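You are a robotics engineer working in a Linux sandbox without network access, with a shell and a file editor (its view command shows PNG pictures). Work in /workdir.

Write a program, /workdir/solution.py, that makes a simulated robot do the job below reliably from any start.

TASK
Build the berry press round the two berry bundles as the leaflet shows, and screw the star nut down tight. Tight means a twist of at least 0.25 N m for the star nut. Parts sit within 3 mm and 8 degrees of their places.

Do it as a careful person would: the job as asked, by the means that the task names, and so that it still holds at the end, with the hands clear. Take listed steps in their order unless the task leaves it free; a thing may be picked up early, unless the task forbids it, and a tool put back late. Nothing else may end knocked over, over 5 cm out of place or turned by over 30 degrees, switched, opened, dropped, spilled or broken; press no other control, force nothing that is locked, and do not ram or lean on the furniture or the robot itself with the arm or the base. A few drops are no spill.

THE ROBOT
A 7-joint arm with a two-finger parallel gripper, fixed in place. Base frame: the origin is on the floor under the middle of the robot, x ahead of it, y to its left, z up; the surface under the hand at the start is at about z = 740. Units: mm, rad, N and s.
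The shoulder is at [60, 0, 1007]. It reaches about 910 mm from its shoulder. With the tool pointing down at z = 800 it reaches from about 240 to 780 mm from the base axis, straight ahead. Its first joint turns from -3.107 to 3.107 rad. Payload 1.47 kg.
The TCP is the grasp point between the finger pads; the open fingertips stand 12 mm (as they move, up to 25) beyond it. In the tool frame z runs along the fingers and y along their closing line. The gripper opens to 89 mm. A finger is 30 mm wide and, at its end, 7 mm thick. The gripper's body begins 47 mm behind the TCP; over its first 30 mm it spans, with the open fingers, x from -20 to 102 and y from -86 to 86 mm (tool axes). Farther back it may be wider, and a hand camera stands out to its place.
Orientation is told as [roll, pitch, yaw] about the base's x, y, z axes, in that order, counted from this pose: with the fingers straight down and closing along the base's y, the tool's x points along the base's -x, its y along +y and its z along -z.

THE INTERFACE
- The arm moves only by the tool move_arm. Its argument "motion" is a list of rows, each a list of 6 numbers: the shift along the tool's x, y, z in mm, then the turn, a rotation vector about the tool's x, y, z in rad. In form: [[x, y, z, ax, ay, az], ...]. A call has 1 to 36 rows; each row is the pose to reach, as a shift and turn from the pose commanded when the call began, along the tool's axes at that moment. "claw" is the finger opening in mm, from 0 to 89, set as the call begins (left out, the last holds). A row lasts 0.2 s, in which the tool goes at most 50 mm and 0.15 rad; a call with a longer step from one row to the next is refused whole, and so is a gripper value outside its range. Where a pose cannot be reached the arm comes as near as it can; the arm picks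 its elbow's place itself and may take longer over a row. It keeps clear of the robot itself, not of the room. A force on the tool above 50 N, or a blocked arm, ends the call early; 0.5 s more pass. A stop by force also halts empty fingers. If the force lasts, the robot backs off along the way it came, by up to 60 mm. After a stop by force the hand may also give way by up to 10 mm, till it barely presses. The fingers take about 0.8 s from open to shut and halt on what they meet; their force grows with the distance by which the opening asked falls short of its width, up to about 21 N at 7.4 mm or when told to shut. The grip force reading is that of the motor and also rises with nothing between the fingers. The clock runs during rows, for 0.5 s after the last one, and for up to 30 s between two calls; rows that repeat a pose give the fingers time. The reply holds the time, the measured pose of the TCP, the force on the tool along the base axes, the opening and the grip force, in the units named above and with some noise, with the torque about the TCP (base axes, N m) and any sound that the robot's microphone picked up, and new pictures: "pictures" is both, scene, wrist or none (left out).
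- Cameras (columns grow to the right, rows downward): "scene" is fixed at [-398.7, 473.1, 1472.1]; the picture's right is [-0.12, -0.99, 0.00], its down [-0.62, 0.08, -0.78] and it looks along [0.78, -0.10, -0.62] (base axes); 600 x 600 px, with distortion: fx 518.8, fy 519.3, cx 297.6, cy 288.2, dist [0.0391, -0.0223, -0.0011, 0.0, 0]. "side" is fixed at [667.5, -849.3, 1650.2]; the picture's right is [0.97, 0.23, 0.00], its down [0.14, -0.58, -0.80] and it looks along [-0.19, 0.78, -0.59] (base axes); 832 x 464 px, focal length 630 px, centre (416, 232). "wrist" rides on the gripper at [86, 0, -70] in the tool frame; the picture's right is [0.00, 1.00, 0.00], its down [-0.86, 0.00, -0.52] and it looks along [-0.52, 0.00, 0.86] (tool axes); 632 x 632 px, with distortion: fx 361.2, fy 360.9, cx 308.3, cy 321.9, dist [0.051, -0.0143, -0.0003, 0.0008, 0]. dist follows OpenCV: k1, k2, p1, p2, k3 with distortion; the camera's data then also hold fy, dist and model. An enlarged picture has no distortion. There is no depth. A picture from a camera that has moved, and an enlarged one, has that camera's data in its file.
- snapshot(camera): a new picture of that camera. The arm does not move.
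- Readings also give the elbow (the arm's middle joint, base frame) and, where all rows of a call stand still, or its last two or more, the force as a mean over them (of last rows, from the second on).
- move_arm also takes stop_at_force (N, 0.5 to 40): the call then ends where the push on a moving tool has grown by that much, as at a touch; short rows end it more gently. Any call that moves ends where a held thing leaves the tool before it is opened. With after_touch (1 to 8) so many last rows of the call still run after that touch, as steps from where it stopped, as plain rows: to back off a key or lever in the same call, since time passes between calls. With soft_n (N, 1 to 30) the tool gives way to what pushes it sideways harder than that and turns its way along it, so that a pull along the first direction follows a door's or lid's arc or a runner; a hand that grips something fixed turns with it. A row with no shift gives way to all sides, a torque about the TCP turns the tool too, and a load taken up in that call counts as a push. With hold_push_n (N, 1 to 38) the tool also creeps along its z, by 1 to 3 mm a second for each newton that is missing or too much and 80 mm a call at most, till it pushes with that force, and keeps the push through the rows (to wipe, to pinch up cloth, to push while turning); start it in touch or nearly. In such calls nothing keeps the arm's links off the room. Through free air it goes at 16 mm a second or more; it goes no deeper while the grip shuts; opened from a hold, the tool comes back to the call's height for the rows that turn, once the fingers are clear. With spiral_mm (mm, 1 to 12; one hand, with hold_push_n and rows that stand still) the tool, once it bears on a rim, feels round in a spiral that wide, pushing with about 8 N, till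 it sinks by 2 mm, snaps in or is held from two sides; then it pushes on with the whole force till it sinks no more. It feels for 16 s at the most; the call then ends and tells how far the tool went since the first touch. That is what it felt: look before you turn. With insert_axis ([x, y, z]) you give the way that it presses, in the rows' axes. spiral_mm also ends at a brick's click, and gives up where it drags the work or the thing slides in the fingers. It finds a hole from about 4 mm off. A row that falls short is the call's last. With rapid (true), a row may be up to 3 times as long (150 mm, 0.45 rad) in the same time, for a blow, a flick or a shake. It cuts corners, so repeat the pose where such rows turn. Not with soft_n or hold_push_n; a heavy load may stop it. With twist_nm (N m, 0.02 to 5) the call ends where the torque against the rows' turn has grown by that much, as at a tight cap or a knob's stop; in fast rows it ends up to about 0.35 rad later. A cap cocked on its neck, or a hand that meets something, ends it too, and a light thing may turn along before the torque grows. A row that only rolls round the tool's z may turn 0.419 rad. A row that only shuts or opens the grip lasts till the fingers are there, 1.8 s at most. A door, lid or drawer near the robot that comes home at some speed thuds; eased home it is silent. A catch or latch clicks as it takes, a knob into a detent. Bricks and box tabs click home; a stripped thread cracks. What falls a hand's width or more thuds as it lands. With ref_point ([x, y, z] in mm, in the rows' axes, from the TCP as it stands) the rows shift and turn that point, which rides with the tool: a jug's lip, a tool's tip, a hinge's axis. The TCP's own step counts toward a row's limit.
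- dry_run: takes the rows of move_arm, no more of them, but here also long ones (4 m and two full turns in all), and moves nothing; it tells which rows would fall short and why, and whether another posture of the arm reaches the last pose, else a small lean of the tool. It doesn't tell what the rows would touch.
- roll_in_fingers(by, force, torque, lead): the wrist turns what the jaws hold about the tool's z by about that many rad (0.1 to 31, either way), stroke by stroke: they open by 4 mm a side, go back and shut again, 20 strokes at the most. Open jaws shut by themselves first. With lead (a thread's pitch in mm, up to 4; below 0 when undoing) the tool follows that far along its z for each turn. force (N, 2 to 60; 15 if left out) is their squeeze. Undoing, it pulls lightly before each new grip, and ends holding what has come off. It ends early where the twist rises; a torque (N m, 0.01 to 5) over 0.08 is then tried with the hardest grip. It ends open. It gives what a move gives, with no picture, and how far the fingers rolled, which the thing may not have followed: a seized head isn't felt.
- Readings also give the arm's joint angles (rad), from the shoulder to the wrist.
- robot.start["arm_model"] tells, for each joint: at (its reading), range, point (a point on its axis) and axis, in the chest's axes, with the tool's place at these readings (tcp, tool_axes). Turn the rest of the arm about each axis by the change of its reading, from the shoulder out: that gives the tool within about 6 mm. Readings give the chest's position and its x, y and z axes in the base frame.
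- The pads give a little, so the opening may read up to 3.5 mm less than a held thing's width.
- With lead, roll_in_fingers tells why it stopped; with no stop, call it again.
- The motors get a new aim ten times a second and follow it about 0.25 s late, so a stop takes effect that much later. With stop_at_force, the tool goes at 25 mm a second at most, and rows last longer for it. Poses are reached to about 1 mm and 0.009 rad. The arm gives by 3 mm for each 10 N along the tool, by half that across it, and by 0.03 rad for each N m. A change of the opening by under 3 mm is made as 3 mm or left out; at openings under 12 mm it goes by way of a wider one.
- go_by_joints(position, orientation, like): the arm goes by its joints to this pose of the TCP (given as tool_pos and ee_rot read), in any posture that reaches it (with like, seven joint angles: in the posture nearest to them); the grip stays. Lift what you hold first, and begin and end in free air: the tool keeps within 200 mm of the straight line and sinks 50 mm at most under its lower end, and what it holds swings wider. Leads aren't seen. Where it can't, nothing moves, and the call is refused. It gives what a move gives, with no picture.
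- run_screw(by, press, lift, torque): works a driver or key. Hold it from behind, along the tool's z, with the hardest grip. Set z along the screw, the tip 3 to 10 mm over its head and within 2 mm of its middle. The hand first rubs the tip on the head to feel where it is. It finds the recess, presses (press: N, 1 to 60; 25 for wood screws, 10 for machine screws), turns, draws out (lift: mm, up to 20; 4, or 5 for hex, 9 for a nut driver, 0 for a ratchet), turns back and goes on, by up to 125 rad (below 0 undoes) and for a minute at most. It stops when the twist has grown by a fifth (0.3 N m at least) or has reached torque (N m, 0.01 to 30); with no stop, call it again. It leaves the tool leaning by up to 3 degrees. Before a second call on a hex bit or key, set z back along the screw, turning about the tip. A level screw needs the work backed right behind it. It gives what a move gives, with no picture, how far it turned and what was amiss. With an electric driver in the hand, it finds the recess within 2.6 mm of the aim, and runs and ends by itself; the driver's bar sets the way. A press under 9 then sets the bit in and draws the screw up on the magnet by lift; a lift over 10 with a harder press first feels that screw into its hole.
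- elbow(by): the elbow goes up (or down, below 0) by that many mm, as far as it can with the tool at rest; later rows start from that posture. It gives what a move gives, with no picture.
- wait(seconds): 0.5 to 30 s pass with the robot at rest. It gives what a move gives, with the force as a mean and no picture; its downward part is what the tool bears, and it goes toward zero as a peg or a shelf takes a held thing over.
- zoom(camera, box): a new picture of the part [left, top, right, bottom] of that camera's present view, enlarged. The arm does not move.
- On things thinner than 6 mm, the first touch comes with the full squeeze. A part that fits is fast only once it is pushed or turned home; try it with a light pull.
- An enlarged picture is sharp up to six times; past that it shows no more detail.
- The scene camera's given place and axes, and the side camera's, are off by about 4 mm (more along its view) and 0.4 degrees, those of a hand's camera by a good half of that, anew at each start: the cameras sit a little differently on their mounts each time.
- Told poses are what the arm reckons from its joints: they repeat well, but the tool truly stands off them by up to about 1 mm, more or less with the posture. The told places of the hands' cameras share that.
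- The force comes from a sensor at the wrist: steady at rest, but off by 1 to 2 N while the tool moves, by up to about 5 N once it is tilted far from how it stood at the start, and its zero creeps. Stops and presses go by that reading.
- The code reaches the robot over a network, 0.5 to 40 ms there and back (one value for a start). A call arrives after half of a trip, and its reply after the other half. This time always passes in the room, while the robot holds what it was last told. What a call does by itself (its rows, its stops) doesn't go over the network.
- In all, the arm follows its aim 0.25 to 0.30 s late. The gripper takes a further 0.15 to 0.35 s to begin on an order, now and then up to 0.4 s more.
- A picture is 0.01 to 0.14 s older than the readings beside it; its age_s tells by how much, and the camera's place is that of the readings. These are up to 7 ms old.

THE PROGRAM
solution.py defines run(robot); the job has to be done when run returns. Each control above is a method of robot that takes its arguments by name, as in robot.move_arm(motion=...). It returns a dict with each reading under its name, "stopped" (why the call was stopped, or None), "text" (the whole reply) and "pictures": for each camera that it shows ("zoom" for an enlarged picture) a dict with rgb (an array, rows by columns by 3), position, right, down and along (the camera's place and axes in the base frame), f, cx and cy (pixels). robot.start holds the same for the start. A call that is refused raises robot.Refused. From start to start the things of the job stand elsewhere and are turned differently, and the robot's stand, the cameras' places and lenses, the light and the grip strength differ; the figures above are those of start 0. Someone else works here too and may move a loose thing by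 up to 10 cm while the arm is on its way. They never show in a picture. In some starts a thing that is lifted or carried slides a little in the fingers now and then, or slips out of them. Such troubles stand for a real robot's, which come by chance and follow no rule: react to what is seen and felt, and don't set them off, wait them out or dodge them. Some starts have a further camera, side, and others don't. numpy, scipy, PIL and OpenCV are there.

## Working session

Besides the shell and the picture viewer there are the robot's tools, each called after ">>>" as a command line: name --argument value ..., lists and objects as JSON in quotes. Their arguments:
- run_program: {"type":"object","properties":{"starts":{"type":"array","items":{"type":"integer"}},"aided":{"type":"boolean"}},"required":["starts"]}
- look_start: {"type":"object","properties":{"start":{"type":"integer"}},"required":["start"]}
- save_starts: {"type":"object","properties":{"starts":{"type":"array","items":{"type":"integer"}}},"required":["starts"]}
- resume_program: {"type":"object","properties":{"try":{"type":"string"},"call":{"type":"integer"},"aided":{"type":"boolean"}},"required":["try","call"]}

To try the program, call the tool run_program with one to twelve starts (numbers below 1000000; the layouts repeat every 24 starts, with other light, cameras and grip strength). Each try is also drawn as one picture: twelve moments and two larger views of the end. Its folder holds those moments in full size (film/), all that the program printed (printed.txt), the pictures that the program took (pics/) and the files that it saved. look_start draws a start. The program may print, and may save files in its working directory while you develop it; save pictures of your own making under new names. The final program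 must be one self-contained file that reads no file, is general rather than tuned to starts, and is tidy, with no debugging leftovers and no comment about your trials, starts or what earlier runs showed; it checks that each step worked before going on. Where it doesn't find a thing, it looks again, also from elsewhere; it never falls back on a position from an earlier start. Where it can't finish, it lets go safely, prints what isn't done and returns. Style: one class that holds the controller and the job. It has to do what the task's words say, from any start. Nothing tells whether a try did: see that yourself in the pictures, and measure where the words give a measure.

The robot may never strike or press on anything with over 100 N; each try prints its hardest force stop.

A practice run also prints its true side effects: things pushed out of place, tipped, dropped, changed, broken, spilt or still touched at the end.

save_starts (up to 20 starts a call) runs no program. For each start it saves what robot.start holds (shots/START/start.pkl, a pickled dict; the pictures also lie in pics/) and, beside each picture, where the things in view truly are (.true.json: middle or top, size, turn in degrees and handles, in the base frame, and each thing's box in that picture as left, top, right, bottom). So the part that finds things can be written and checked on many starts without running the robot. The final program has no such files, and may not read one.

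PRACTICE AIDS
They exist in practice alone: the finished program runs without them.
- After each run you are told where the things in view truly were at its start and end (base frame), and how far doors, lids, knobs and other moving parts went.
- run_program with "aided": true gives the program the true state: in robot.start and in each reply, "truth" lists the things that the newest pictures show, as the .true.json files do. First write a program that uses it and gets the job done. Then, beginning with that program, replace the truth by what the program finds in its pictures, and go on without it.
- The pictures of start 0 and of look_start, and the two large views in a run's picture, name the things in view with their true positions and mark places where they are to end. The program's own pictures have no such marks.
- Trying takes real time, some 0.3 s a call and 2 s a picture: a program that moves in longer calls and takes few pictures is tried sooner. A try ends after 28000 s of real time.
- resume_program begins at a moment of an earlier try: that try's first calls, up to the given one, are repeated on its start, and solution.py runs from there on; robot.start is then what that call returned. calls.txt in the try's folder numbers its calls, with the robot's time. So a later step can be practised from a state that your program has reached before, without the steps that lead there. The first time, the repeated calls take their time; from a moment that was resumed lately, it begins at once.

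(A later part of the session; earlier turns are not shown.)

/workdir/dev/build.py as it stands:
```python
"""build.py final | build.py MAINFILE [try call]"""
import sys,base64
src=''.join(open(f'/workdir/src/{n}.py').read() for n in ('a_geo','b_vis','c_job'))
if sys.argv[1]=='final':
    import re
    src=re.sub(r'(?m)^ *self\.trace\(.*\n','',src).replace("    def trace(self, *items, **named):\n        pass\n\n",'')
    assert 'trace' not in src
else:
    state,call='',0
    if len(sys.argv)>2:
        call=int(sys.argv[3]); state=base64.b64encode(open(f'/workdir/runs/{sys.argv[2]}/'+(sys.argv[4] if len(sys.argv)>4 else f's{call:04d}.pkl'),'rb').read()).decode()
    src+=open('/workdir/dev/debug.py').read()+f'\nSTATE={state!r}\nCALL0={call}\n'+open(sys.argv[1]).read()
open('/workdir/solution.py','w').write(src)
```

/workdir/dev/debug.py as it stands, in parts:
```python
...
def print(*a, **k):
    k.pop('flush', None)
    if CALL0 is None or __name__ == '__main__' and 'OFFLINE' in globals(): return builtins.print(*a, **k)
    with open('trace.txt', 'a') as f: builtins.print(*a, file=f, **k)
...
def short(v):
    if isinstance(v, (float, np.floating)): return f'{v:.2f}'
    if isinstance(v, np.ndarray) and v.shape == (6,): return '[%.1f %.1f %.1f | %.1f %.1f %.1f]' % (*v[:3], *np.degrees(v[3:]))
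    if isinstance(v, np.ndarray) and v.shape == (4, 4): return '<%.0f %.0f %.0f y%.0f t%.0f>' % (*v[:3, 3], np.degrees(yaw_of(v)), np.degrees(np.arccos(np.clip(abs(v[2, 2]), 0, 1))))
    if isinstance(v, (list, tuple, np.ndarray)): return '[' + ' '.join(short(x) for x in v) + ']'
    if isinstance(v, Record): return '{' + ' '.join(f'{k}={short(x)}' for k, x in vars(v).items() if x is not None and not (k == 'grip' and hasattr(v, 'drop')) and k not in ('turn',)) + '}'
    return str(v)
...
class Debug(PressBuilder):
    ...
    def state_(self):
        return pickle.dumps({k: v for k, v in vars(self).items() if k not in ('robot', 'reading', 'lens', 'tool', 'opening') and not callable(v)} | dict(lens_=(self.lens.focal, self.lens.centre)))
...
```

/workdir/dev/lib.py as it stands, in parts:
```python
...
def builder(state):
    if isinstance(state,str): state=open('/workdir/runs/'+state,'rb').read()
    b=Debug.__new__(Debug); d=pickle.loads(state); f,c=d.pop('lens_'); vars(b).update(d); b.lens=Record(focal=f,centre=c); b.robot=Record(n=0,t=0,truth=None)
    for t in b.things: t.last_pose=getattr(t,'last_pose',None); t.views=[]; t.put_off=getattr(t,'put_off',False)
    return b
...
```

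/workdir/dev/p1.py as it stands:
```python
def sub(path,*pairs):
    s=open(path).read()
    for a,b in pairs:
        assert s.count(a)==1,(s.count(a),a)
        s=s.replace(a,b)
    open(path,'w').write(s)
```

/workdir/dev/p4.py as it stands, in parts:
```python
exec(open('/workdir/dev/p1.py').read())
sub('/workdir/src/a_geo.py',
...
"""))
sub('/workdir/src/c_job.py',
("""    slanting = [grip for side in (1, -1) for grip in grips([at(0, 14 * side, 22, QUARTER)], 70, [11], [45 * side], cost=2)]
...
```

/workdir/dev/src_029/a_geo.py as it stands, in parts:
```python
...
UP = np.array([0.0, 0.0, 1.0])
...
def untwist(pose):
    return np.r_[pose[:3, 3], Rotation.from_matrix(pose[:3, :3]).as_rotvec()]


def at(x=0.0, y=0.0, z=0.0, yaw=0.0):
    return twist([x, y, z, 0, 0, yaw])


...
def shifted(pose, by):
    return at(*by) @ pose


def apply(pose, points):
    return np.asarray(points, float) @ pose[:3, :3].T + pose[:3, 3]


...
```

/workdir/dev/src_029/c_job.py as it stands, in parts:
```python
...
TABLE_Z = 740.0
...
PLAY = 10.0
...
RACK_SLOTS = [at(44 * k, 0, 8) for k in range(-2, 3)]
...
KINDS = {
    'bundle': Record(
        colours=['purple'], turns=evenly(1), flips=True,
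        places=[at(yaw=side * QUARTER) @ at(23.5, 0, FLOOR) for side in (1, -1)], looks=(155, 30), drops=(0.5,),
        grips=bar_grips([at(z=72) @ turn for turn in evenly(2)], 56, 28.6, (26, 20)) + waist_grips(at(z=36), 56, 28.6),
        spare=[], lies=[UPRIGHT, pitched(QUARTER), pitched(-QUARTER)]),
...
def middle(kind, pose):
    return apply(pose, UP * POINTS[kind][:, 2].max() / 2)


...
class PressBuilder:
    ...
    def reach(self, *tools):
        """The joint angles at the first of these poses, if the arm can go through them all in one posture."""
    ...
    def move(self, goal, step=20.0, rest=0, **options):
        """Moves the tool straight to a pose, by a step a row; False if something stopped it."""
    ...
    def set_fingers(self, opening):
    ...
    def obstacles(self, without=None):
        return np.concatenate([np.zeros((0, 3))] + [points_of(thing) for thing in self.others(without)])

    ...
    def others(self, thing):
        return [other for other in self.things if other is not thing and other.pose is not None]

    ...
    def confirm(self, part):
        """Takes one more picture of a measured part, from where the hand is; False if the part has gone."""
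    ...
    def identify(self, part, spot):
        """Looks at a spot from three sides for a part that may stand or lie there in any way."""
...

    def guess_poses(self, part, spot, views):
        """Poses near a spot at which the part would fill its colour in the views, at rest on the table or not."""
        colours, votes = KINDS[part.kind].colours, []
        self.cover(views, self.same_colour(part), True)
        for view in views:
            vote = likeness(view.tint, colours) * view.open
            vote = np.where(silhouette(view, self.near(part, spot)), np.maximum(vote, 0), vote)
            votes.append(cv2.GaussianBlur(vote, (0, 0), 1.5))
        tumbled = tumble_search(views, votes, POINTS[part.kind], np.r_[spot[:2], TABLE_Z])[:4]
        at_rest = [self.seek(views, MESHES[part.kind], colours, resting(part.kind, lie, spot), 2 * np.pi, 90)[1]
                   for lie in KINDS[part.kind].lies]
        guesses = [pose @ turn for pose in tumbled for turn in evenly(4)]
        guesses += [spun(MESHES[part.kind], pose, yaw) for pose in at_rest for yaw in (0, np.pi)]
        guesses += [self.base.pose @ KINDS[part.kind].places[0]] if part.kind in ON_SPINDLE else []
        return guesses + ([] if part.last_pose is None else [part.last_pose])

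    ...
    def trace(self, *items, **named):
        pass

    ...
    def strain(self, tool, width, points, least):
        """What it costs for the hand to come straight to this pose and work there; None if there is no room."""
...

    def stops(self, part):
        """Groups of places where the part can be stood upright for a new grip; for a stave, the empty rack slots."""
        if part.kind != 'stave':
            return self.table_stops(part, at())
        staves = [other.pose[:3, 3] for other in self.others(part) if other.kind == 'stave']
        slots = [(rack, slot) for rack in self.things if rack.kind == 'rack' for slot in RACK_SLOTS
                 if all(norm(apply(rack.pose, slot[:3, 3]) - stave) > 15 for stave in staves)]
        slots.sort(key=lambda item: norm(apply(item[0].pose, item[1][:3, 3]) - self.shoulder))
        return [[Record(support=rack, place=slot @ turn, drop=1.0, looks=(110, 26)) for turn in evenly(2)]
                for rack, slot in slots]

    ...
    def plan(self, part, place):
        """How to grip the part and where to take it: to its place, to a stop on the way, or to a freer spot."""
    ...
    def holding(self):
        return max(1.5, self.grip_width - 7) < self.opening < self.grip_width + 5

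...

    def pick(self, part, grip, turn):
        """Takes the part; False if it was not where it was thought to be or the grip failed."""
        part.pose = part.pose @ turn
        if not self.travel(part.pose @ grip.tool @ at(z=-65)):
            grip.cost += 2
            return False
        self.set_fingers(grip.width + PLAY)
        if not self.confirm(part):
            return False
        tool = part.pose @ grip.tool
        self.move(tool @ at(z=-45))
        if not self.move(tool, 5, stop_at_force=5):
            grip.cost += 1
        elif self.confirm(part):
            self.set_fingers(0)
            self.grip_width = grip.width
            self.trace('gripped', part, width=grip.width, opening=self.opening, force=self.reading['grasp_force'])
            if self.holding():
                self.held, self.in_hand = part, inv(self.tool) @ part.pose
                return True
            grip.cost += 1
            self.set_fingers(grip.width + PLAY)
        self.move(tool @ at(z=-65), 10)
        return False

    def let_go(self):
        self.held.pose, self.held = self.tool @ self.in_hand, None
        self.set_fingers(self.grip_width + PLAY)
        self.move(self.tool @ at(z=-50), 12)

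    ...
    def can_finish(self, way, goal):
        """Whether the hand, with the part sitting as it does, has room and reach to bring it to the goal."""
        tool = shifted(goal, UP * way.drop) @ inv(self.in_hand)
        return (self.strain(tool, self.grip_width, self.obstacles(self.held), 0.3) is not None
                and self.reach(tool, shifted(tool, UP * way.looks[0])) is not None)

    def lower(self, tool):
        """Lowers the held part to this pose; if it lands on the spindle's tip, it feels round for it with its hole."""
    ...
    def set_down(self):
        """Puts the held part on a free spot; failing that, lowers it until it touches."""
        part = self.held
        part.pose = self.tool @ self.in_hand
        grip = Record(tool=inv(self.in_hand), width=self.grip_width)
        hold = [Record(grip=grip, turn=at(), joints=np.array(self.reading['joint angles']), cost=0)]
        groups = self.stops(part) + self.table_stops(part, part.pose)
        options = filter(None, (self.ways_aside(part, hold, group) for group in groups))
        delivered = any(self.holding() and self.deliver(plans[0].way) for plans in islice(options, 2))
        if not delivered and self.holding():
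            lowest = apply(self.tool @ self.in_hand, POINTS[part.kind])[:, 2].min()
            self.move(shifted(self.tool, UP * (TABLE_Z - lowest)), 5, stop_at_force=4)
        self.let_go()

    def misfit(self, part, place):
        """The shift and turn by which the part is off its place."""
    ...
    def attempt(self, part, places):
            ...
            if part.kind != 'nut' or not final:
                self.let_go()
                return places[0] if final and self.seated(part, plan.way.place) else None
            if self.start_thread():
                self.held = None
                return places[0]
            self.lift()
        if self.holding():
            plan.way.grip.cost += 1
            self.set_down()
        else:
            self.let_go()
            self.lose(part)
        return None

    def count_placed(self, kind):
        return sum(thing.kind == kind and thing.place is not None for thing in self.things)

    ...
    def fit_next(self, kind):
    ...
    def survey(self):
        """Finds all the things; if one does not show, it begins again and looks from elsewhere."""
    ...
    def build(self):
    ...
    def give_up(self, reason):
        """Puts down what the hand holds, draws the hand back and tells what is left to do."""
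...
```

```bash
cd /workdir && python - <<'E'
exec(open('/workdir/dev/p1.py').read())
sub('/workdir/src/c_job.py',
('''        tool = shifted(goal, UP * way.drop) @ inv(self.in_hand)
        return (self.strain(tool, self.grip_width, self.obstacles(self.held), 0.3) is not None
                and self.reach(tool, shifted(tool, UP * way.looks[0])) is not None)
''','''        tool = shifted(goal, UP * way.drop) @ inv(self.in_hand)
        as_planned = np.abs(untwist(self.in_hand @ way.grip.tool) / [6, 6, 6, 0.05, 0.05, 0.05]).max() < 1
        return (self.strain(tool, self.grip_width, self.obstacles(self.held), 0.3) is not None
                and (as_planned or self.reach(tool, shifted(tool, UP * way.looks[0])) is not None))
'''),
('''    def guess_poses(self, part, spot, views):''','''    def remeasure(self, part):
        """Looks afresh at a part that may not stand as it was thought to."""
        part.last_pose = part.pose
        self.identify(part, middle(part.kind, part.pose))

    def guess_poses(self, part, spot, views):'''),
('''        self.set_fingers(grip.width + PLAY)
        if not self.confirm(part):
            return False
        tool = part.pose @ grip.tool
        self.move(tool @ at(z=-45))
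        if not self.move(tool, 5, stop_at_force=5):
            grip.cost += 1
        elif self.confirm(part):
            self.set_fingers(0)
            self.grip_width = grip.width
            self.trace('gripped', part, width=grip.width, opening=self.opening, force=self.reading['grasp_force'])
            if self.holding():
                self.held, self.in_hand = part, inv(self.tool) @ part.pose
                return True
            grip.cost += 1
            self.set_fingers(grip.width + PLAY)
        self.move(tool @ at(z=-65), 10)
        return False
''','''        self.set_fingers(grip.width + PLAY)
        if self.confirm(part) and self.close_on(part, grip):
            self.held, self.in_hand = part, inv(self.tool) @ part.pose
            self.true_up_racks(part)
            return True
        self.remeasure(part)
        return False
'''),
('''    def pick(self, part, grip, turn):''','''    def close_on(self, part, grip):
        """Brings the open fingers round the part and shuts them; draws back if they do not get hold of it."""
        tool = part.pose @ grip.tool
        self.move(tool @ at(z=-45))
        if not self.move(tool, 5, stop_at_force=5):
            grip.cost += 1
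        elif self.confirm(part):
            self.set_fingers(0)
            self.grip_width = grip.width
            self.trace('gripped', part, width=grip.width, opening=self.opening, force=self.reading['grasp_force'])
            if self.holding():
                return True
            grip.cost += 1
            self.set_fingers(grip.width + PLAY)
        self.move(tool @ at(z=-65), 10)
        return False

    def true_up_racks(self, part):
        """Corrects a rack's place by a closely measured stave that stands upright in it."""
        for rack, slot in self.rack_slots() if part.kind == 'stave' and abs(part.pose[2, 2]) > 0.9995 else []:
            error = middle('stave', part.pose) - middle('stave', rack.pose @ slot)
            if norm(error) < 6:
                self.trace('trued', rack, error=error)
                rack.pose = shifted(rack.pose, error * [1, 1, 0])

    def pick(self, part, grip, turn):'''),
('''    def stops(self, part):''','''    def rack_slots(self):
        return [(rack, slot) for rack in self.things if rack.kind == 'rack' for slot in RACK_SLOTS]

    def stops(self, part):'''),
('''        slots = [(rack, slot) for rack in self.things if rack.kind == 'rack' for slot in RACK_SLOTS
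                 if all(norm(apply(rack.pose, slot[:3, 3]) - stave) > 15 for stave in staves)]
''','''        slots = [(rack, slot) for rack, slot in self.rack_slots()
                 if all(norm(middle('stave', rack.pose @ slot) - stave) > 15 for stave in staves)]
'''),
('''        staves = [other.pose[:3, 3] for other in self.others(part) if other.kind == 'stave']
''','''        staves = [middle('stave', other.pose) for other in self.others(part) if other.kind == 'stave']
'''),
('''        """Puts the held part on a free spot; failing that, lowers it until it touches."""''',
 '''        """Puts the held part on a free spot; failing that, lowers it until it touches and gives False."""'''),
('''            self.move(shifted(self.tool, UP * (TABLE_Z - lowest)), 5, stop_at_force=4)
        self.let_go()
''','''            self.move(shifted(self.tool, UP * (TABLE_Z - lowest)), 5, stop_at_force=4)
        self.let_go()
        return delivered
'''),
('''            plan.way.grip.cost += 1
            self.set_down()
        else:''','''            plan.way.grip.cost += 1
            if not self.set_down():
                self.remeasure(part)
        else:'''),
)
E
python - <<'E'
# state for resuming the failed try after the stave was left in the rack, believed 15 mm too high
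exec(open('/workdir/dev/lib.py').read())
b=builder('030_start233/s0164.pkl')
st=min([t for t in b.things if t.kind=='stave'],key=lambda t:norm(t.pose[:2,3]-[282,510]))
st.pose=shifted(st.pose,[-1,2,15]); print(short(st.pose))
open('/workdir/runs/030_start233/high.pkl','wb').write(b.state_() if hasattr(b,'state_') else None)
E
cat > dev/m_next.py <<'E'
def main(b):
    for t in b.things:
        if t.place is not None: t.place = next(p for p in KINDS[t.kind].places if np.allclose(p, t.place))
    b.fit_next('stave')
E
python dev/build.py dev/m_next.py 030_start233 217 high.pkl
```

```text
<279 512 763 y127 t0>
```

>>> resume_program --try "029_start233" --call 217 --aided true

```text
start 233: the program ran to its end; ended at 399 s after 24 calls; force stops 0; side effects: none; picture: runs/034_start233/film.png
truly, at the start (base frame, mm): berry bundle middle [587.0, 522.0, 776.0], turned 91.0 degrees; berry bundle middle [383.0, 670.0, 776.0], turned -39.0 degrees; oak stave middle [228.0, 579.0, 798.0], turned -52.0 degrees; oak stave middle [255.0, 545.0, 798.0], turned -52.0 degrees; oak stave middle [282.0, 510.0, 798.0], turned -52.0 degrees; oak stave middle [309.0, 475.0, 798.0], turned -52.0 degrees; oak stave middle [336.0, 440.0, 798.0], turned -52.0 degrees; oak stave middle [671.0, 141.0, 798.0], turned -73.0 degrees; oak stave middle [684.0, 99.0, 798.0], turned -73.0 degrees; oak stave middle [697.0, 57.0, 798.0], turned -73.0 degrees; oak stave middle [710.0, 15.0, 798.0], turned -73.0 degrees; oak stave middle [723.0, -27.0, 798.0], turned -73.0 degrees; black hoop middle [452.0, 549.0, 747.0], turned 50.0 degrees; rimmed top hoop middle [726.0, 249.0, 748.0], turned 139.0 degrees; pressing plate middle [567.0, 191.0, 760.0], turned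 -179.0 degrees; pressing block middle [475.0, 270.0, 751.0], turned -103.0 degrees
truly, at the end (base frame, mm): berry bundle middle [571.0, 392.0, 798.0], turned 134.0 degrees; berry bundle middle [604.0, 358.0, 798.0], turned -45.0 degrees; oak stave middle [225.0, 581.0, 798.0], turned -53.0 degrees; oak stave middle [252.0, 546.0, 798.0], turned -53.0 degrees; oak stave middle [550.0, 411.0, 812.0], turned -45.0 degrees; oak stave middle [579.0, 426.0, 812.0], turned -82.0 degrees; oak stave middle [611.0, 421.0, 812.0], turned -117.0 degrees; oak stave middle [671.0, 141.0, 798.0], turned -73.0 degrees; oak stave middle [684.0, 99.0, 798.0], turned -73.0 degrees; oak stave middle [697.0, 57.0, 798.0], turned -73.0 degrees; oak stave middle [710.0, 15.0, 798.0], turned -73.0 degrees; oak stave middle [723.0, -27.0, 798.0], turned -73.0 degrees; black hoop middle [452.0, 549.0, 747.0], turned 50.0 degrees; rimmed top hoop middle [726.0, 249.0, 748.0], turned 139.0 degrees; pressing plate middle [567.0, 191.0, 760.0], turned -179.0 degrees; pressing block middle [475.0, 270.0, 751.0], turned -103.0 degrees
DONE
```

```bash
cd /workdir && cut -c1-230 runs/034_start233/trace.txt; python - <<'E'
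exec(open('/workdir/dev/lib.py').read())
b=builder('030_start233/s0164.pkl')
st=min([t for t in b.things if t.kind=='stave'],key=lambda t:norm(t.pose[:2,3]-[282,510]))
st.pose=shifted(st.pose,[-1,2,14])
open('/workdir/runs/030_start233/high.pkl','wb').write(b.state_())
E
cat > dev/m_next2.py <<'E'
def main(b):
    for t in b.things:
        if t.place is not None: t.place = next(p for p in KINDS[t.kind].places if np.allclose(p, t.place))
    st = min([t for t in b.things if t.kind == 'stave'], key=lambda t: norm(t.pose[:2, 3] - [282, 510]))
    b.remeasure(st)
    b.fit_next('stave')
E
python dev/build.py dev/m_next2.py 030_start233 243 high.pkl
```

```text
== #217 stave cpu 1
#220 t356 inspect stave quality=0.76 share=0.77 <279 511 763 y127 t0> | err [0.73 -0.65 14.99] yaw -1 tilt 0/0
#220 t356 plan stave plan=[<0 8 108 y-90 t46> 12 base 4 5.52]
#223 t370 confirm stave quality=0.73 mean=0.76 | err [0.10 -0.89 14.39] yaw -2 tilt 0/0
#227 t375 confirm stave quality=0.50 mean=0.70 | err [-0.19 -0.95 13.48] yaw -1 tilt 0/1
#228 t376 gripped stave width=12 opening=12.20 force=28.20
#232 t384 held stave quality=0.89 slid=[-9.7 0.4 8.5 | 0.1 0.8 -0.4] | err [0.43 -1.01 0.84] yaw 0 tilt 0/1
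#232 t384 base base quality=0.85 off=[-0.1 0.2 0.1 | 0.1 0.1 0.3]
#236 t391 held stave quality=0.92 slid=[-0.4 0.0 0.4 | -0.1 -0.2 -0.2] | err [1.08 -0.57 0.47] yaw 0 tilt 1/0
#236 t391 base base quality=0.84 off=[0.0 -0.1 -0.2 | 0.0 0.1 0.2]
#237 t395 lowered stave left=[0.09 -0.16 0.51] force=[0.70 0.00 0.20]
#241 t398 seated stave quality=0.94 off=[0.2 1.0 0.5 | 0.2 -0.0 -0.5] | err [-0.80 -0.33 0.25] yaw -1 tilt 0/0
```

>>> resume_program --try "029_start233" --call 243 --aided true

```text
start 233: the program ran to its end; ended at 483 s after 42 calls; force stops 0; side effects: none; picture: runs/035_start233/film.png
truly, at the start (base frame, mm): berry bundle middle [587.0, 522.0, 776.0], turned 91.0 degrees; berry bundle middle [383.0, 670.0, 776.0], turned -39.0 degrees; oak stave middle [228.0, 579.0, 798.0], turned -52.0 degrees; oak stave middle [255.0, 545.0, 798.0], turned -52.0 degrees; oak stave middle [282.0, 510.0, 798.0], turned -52.0 degrees; oak stave middle [309.0, 475.0, 798.0], turned -52.0 degrees; oak stave middle [336.0, 440.0, 798.0], turned -52.0 degrees; oak stave middle [671.0, 141.0, 798.0], turned -73.0 degrees; oak stave middle [684.0, 99.0, 798.0], turned -73.0 degrees; oak stave middle [697.0, 57.0, 798.0], turned -73.0 degrees; oak stave middle [710.0, 15.0, 798.0], turned -73.0 degrees; oak stave middle [723.0, -27.0, 798.0], turned -73.0 degrees; black hoop middle [452.0, 549.0, 747.0], turned 50.0 degrees; rimmed top hoop middle [726.0, 249.0, 748.0], turned 139.0 degrees; pressing plate middle [567.0, 191.0, 760.0], turned -179.0 degrees; pressing block middle [475.0, 270.0, 751.0], turned -103.0 degrees
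truly, at the end (base frame, mm): berry bundle middle [571.0, 392.0, 798.0], turned 134.0 degrees; berry bundle middle [604.0, 358.0, 798.0], turned -45.0 degrees; oak stave middle [225.0, 580.0, 798.0], turned -53.0 degrees; oak stave middle [252.0, 546.0, 798.0], turned -53.0 degrees; oak stave middle [550.0, 412.0, 812.0], turned -45.0 degrees; oak stave middle [579.0, 426.0, 812.0], turned -82.0 degrees; oak stave middle [611.0, 421.0, 812.0], turned -117.0 degrees; oak stave middle [671.0, 141.0, 798.0], turned -73.0 degrees; oak stave middle [684.0, 99.0, 798.0], turned -73.0 degrees; oak stave middle [697.0, 57.0, 798.0], turned -73.0 degrees; oak stave middle [710.0, 15.0, 798.0], turned -73.0 degrees; oak stave middle [723.0, -27.0, 798.0], turned -73.0 degrees; black hoop middle [452.0, 549.0, 747.0], turned 50.0 degrees; rimmed top hoop middle [726.0, 249.0, 748.0], turned 139.0 degrees; pressing plate middle [567.0, 191.0, 760.0], turned -179.0 degrees; pressing block middle [475.0, 270.0, 751.0], turned -103.0 degrees
DONE
```

```bash
cd /workdir && cut -c1-230 runs/035_start233/trace.txt; cat dev/m_drop2.py
```

```text
#252 t409 found stave quality=0.91 share=0.98 <278 510 848 y127 t0> | err [-0.64 -0.38 -0.11] yaw -1 tilt 0/180
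== #252 stave cpu 5
#255 t415 inspect stave quality=0.95 share=0.98 <278 510 848 y127 t0> | err [-0.67 -0.08 -0.06] yaw -1 tilt 0/180
#255 t415 plan stave plan=[<-0 -7 109 y-90 t38> 12 base 7 5.79]
#258 t426 confirm stave quality=0.96 mean=0.95 | err [-0.65 -0.11 -0.13] yaw -0 tilt 0/0
#262 t430 confirm stave quality=0.97 mean=0.96 | err [-0.67 -0.08 -0.14] yaw -1 tilt 0/0
#263 t432 gripped stave width=12 opening=12.20 force=27.40
#263 t432 trued rack error=[-1.82 -0.38 -0.14]
  #266 REFUSED go_by_joints it found no way there; nothing moved
#275 t468 held stave quality=0.92 slid=[-0.9 0.2 0.3 | 0.1 0.1 0.0] | err [-0.42 -0.24 -0.76] yaw -0 tilt 0/0
#275 t468 base base quality=0.87 off=[-0.1 0.4 -0.2 | 0.0 0.0 0.1]
#279 t475 held stave quality=0.90 slid=[-0.4 0.2 -0.4 | -0.1 -0.3 -0.0] | err [-0.57 0.34 -0.77] yaw 0 tilt 0/0
#279 t475 base base quality=0.87 off=[0.2 0.5 -0.2 | 0.0 0.0 -0.4]
#281 t479 lowered stave left=[0.27 0.20 -0.30] force=[0.50 0.10 -0.10]
#285 t483 seated stave quality=0.95 off=[-0.6 -0.1 -0.1 | -0.1 0.1 -0.1] | err [-0.45 -0.58 -0.34] yaw -0 tilt 0/0
SEED = 3
def main(b):
    r = b.robot; raw = r.r
    rng = np.random.default_rng(int(np.abs(b.tool[:3, 3]).sum() * 10) + SEED)
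    todo = set()
    if rng.random() < .5: todo.add(("bundle", int(rng.integers(2))))
    for kind, p in (('black hoop', .3), ('top hoop', .35), ('plate', .35), ('block', .4), ('nut', .8)):
        if rng.random() < p: todo.add((kind, 0))
    skew = [at(*rng.normal(0, 1.0, 2), yaw=rng.choice([-1, 1]) * rng.uniform(.13, .3))] if ('top hoop', 0) not in todo and rng.random() < .7 else []
    line_up = b.line_up
    def skewed(way):
        goal = line_up(way)
        if skew and b.held.kind == 'top hoop' and way.support and b.held_height() < 150: print('SKEW', short(untwist(skew[0]))); return goal @ skew.pop()
        return goal
    b.line_up = skewed
    fault = [1] if rng.random() < .2 else []
    find_parts = b.find_parts
    def faulty(views):
        if fault: fault.pop(); print('SURVEY FAULT'); raise RuntimeError('test')
        find_parts(views)
    b.find_parts = faulty
    print('DROPS', sorted(todo))
    st = Record(n=None)
    class Dropper:
        Refused = raw.Refused; start = raw.start
        def __getattr__(s, name):
            def call(**kw):
                moving = name == 'go_by_joints' or name == 'move_arm' and np.abs(kw['motion']).max() > 8
                if st.n is None or not b.held or not moving: return getattr(raw, name)(**kw)
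                if st.n > 1: st.n -= 1; return getattr(raw, name)(**kw)
                if name == 'go_by_joints': raw.wait(seconds=0.5); raise raw.Refused('test')
                st.n = None
                rows = [np.array(x) for x in kw['motion']]; k = int(rng.integers(len(rows) // 3, len(rows)))
                more = {a: v for a, v in kw.items() if a != 'motion'}
                if k: raw.move_arm(motion=[x.tolist() for x in rows[:k]], **more); r.n += 1
                zero = twist(rows[k - 1]) if k else np.eye(4)
                rep = raw.move_arm(motion=[untwist(inv(zero) @ twist(x)).tolist() for x in rows[k:k + 4]], claw=min(89, b.opening + 7), **more)
                b.note(rep); print(f'  #{r.n} DROP', b.held.kind, short(b.tool @ b.in_hand), 'from base', short(inv(b.base.pose) @ b.tool @ b.in_hand))
                rep = dict(raw.move_arm(motion=[[0.0] * 6], claw=0)); r.n += 1; rep['stopped'] = 'test drop'
                return rep
            return call
    r.r = Dropper()
    lift = b.lift
    def armed():
        key = (b.held.kind, b.count_placed(b.held.kind))
        st.n = None
        if key in todo: todo.discard(key); st.n = int(rng.choice([2, 2, 3] if key[0] in ('nut', 'block', 'plate') else [2, 3, 3, 4, 5]))
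        return lift()
    b.lift = armed
    let_go = b.let_go
    def disarmed(): st.n = None; let_go()
    b.let_go = disarmed
    if not STATE: b.survey()
    try: b.build()
    except RuntimeError as e: b.give_up(e); raise
```

```bash
cd /workdir && cat > dev/m_doubt.py <<'E'
def main(b):
    rng = np.random.default_rng(int(np.abs(b.tool[:3, 3]).sum() * 10))
    todo = {(kind, int(rng.integers(len(info.places)))) for kind, info in KINDS.items()} | {('stave', int(rng.integers(10)))}
    confirm = b.confirm
    def doubting(part):
        ok = confirm(part)
        key = (part.kind, b.count_placed(part.kind))
        if key in todo and (len(part.views) > 2 or rng.random() < .5):
            todo.discard(key); print('DOUBT', key, short(part.pose)); return False
        return ok
    b.confirm = doubting
    b.survey()
    try: b.build()
    except RuntimeError as e: b.give_up(e); raise
E
python dev/build.py dev/m_doubt.py
```

```text
(no output)
```

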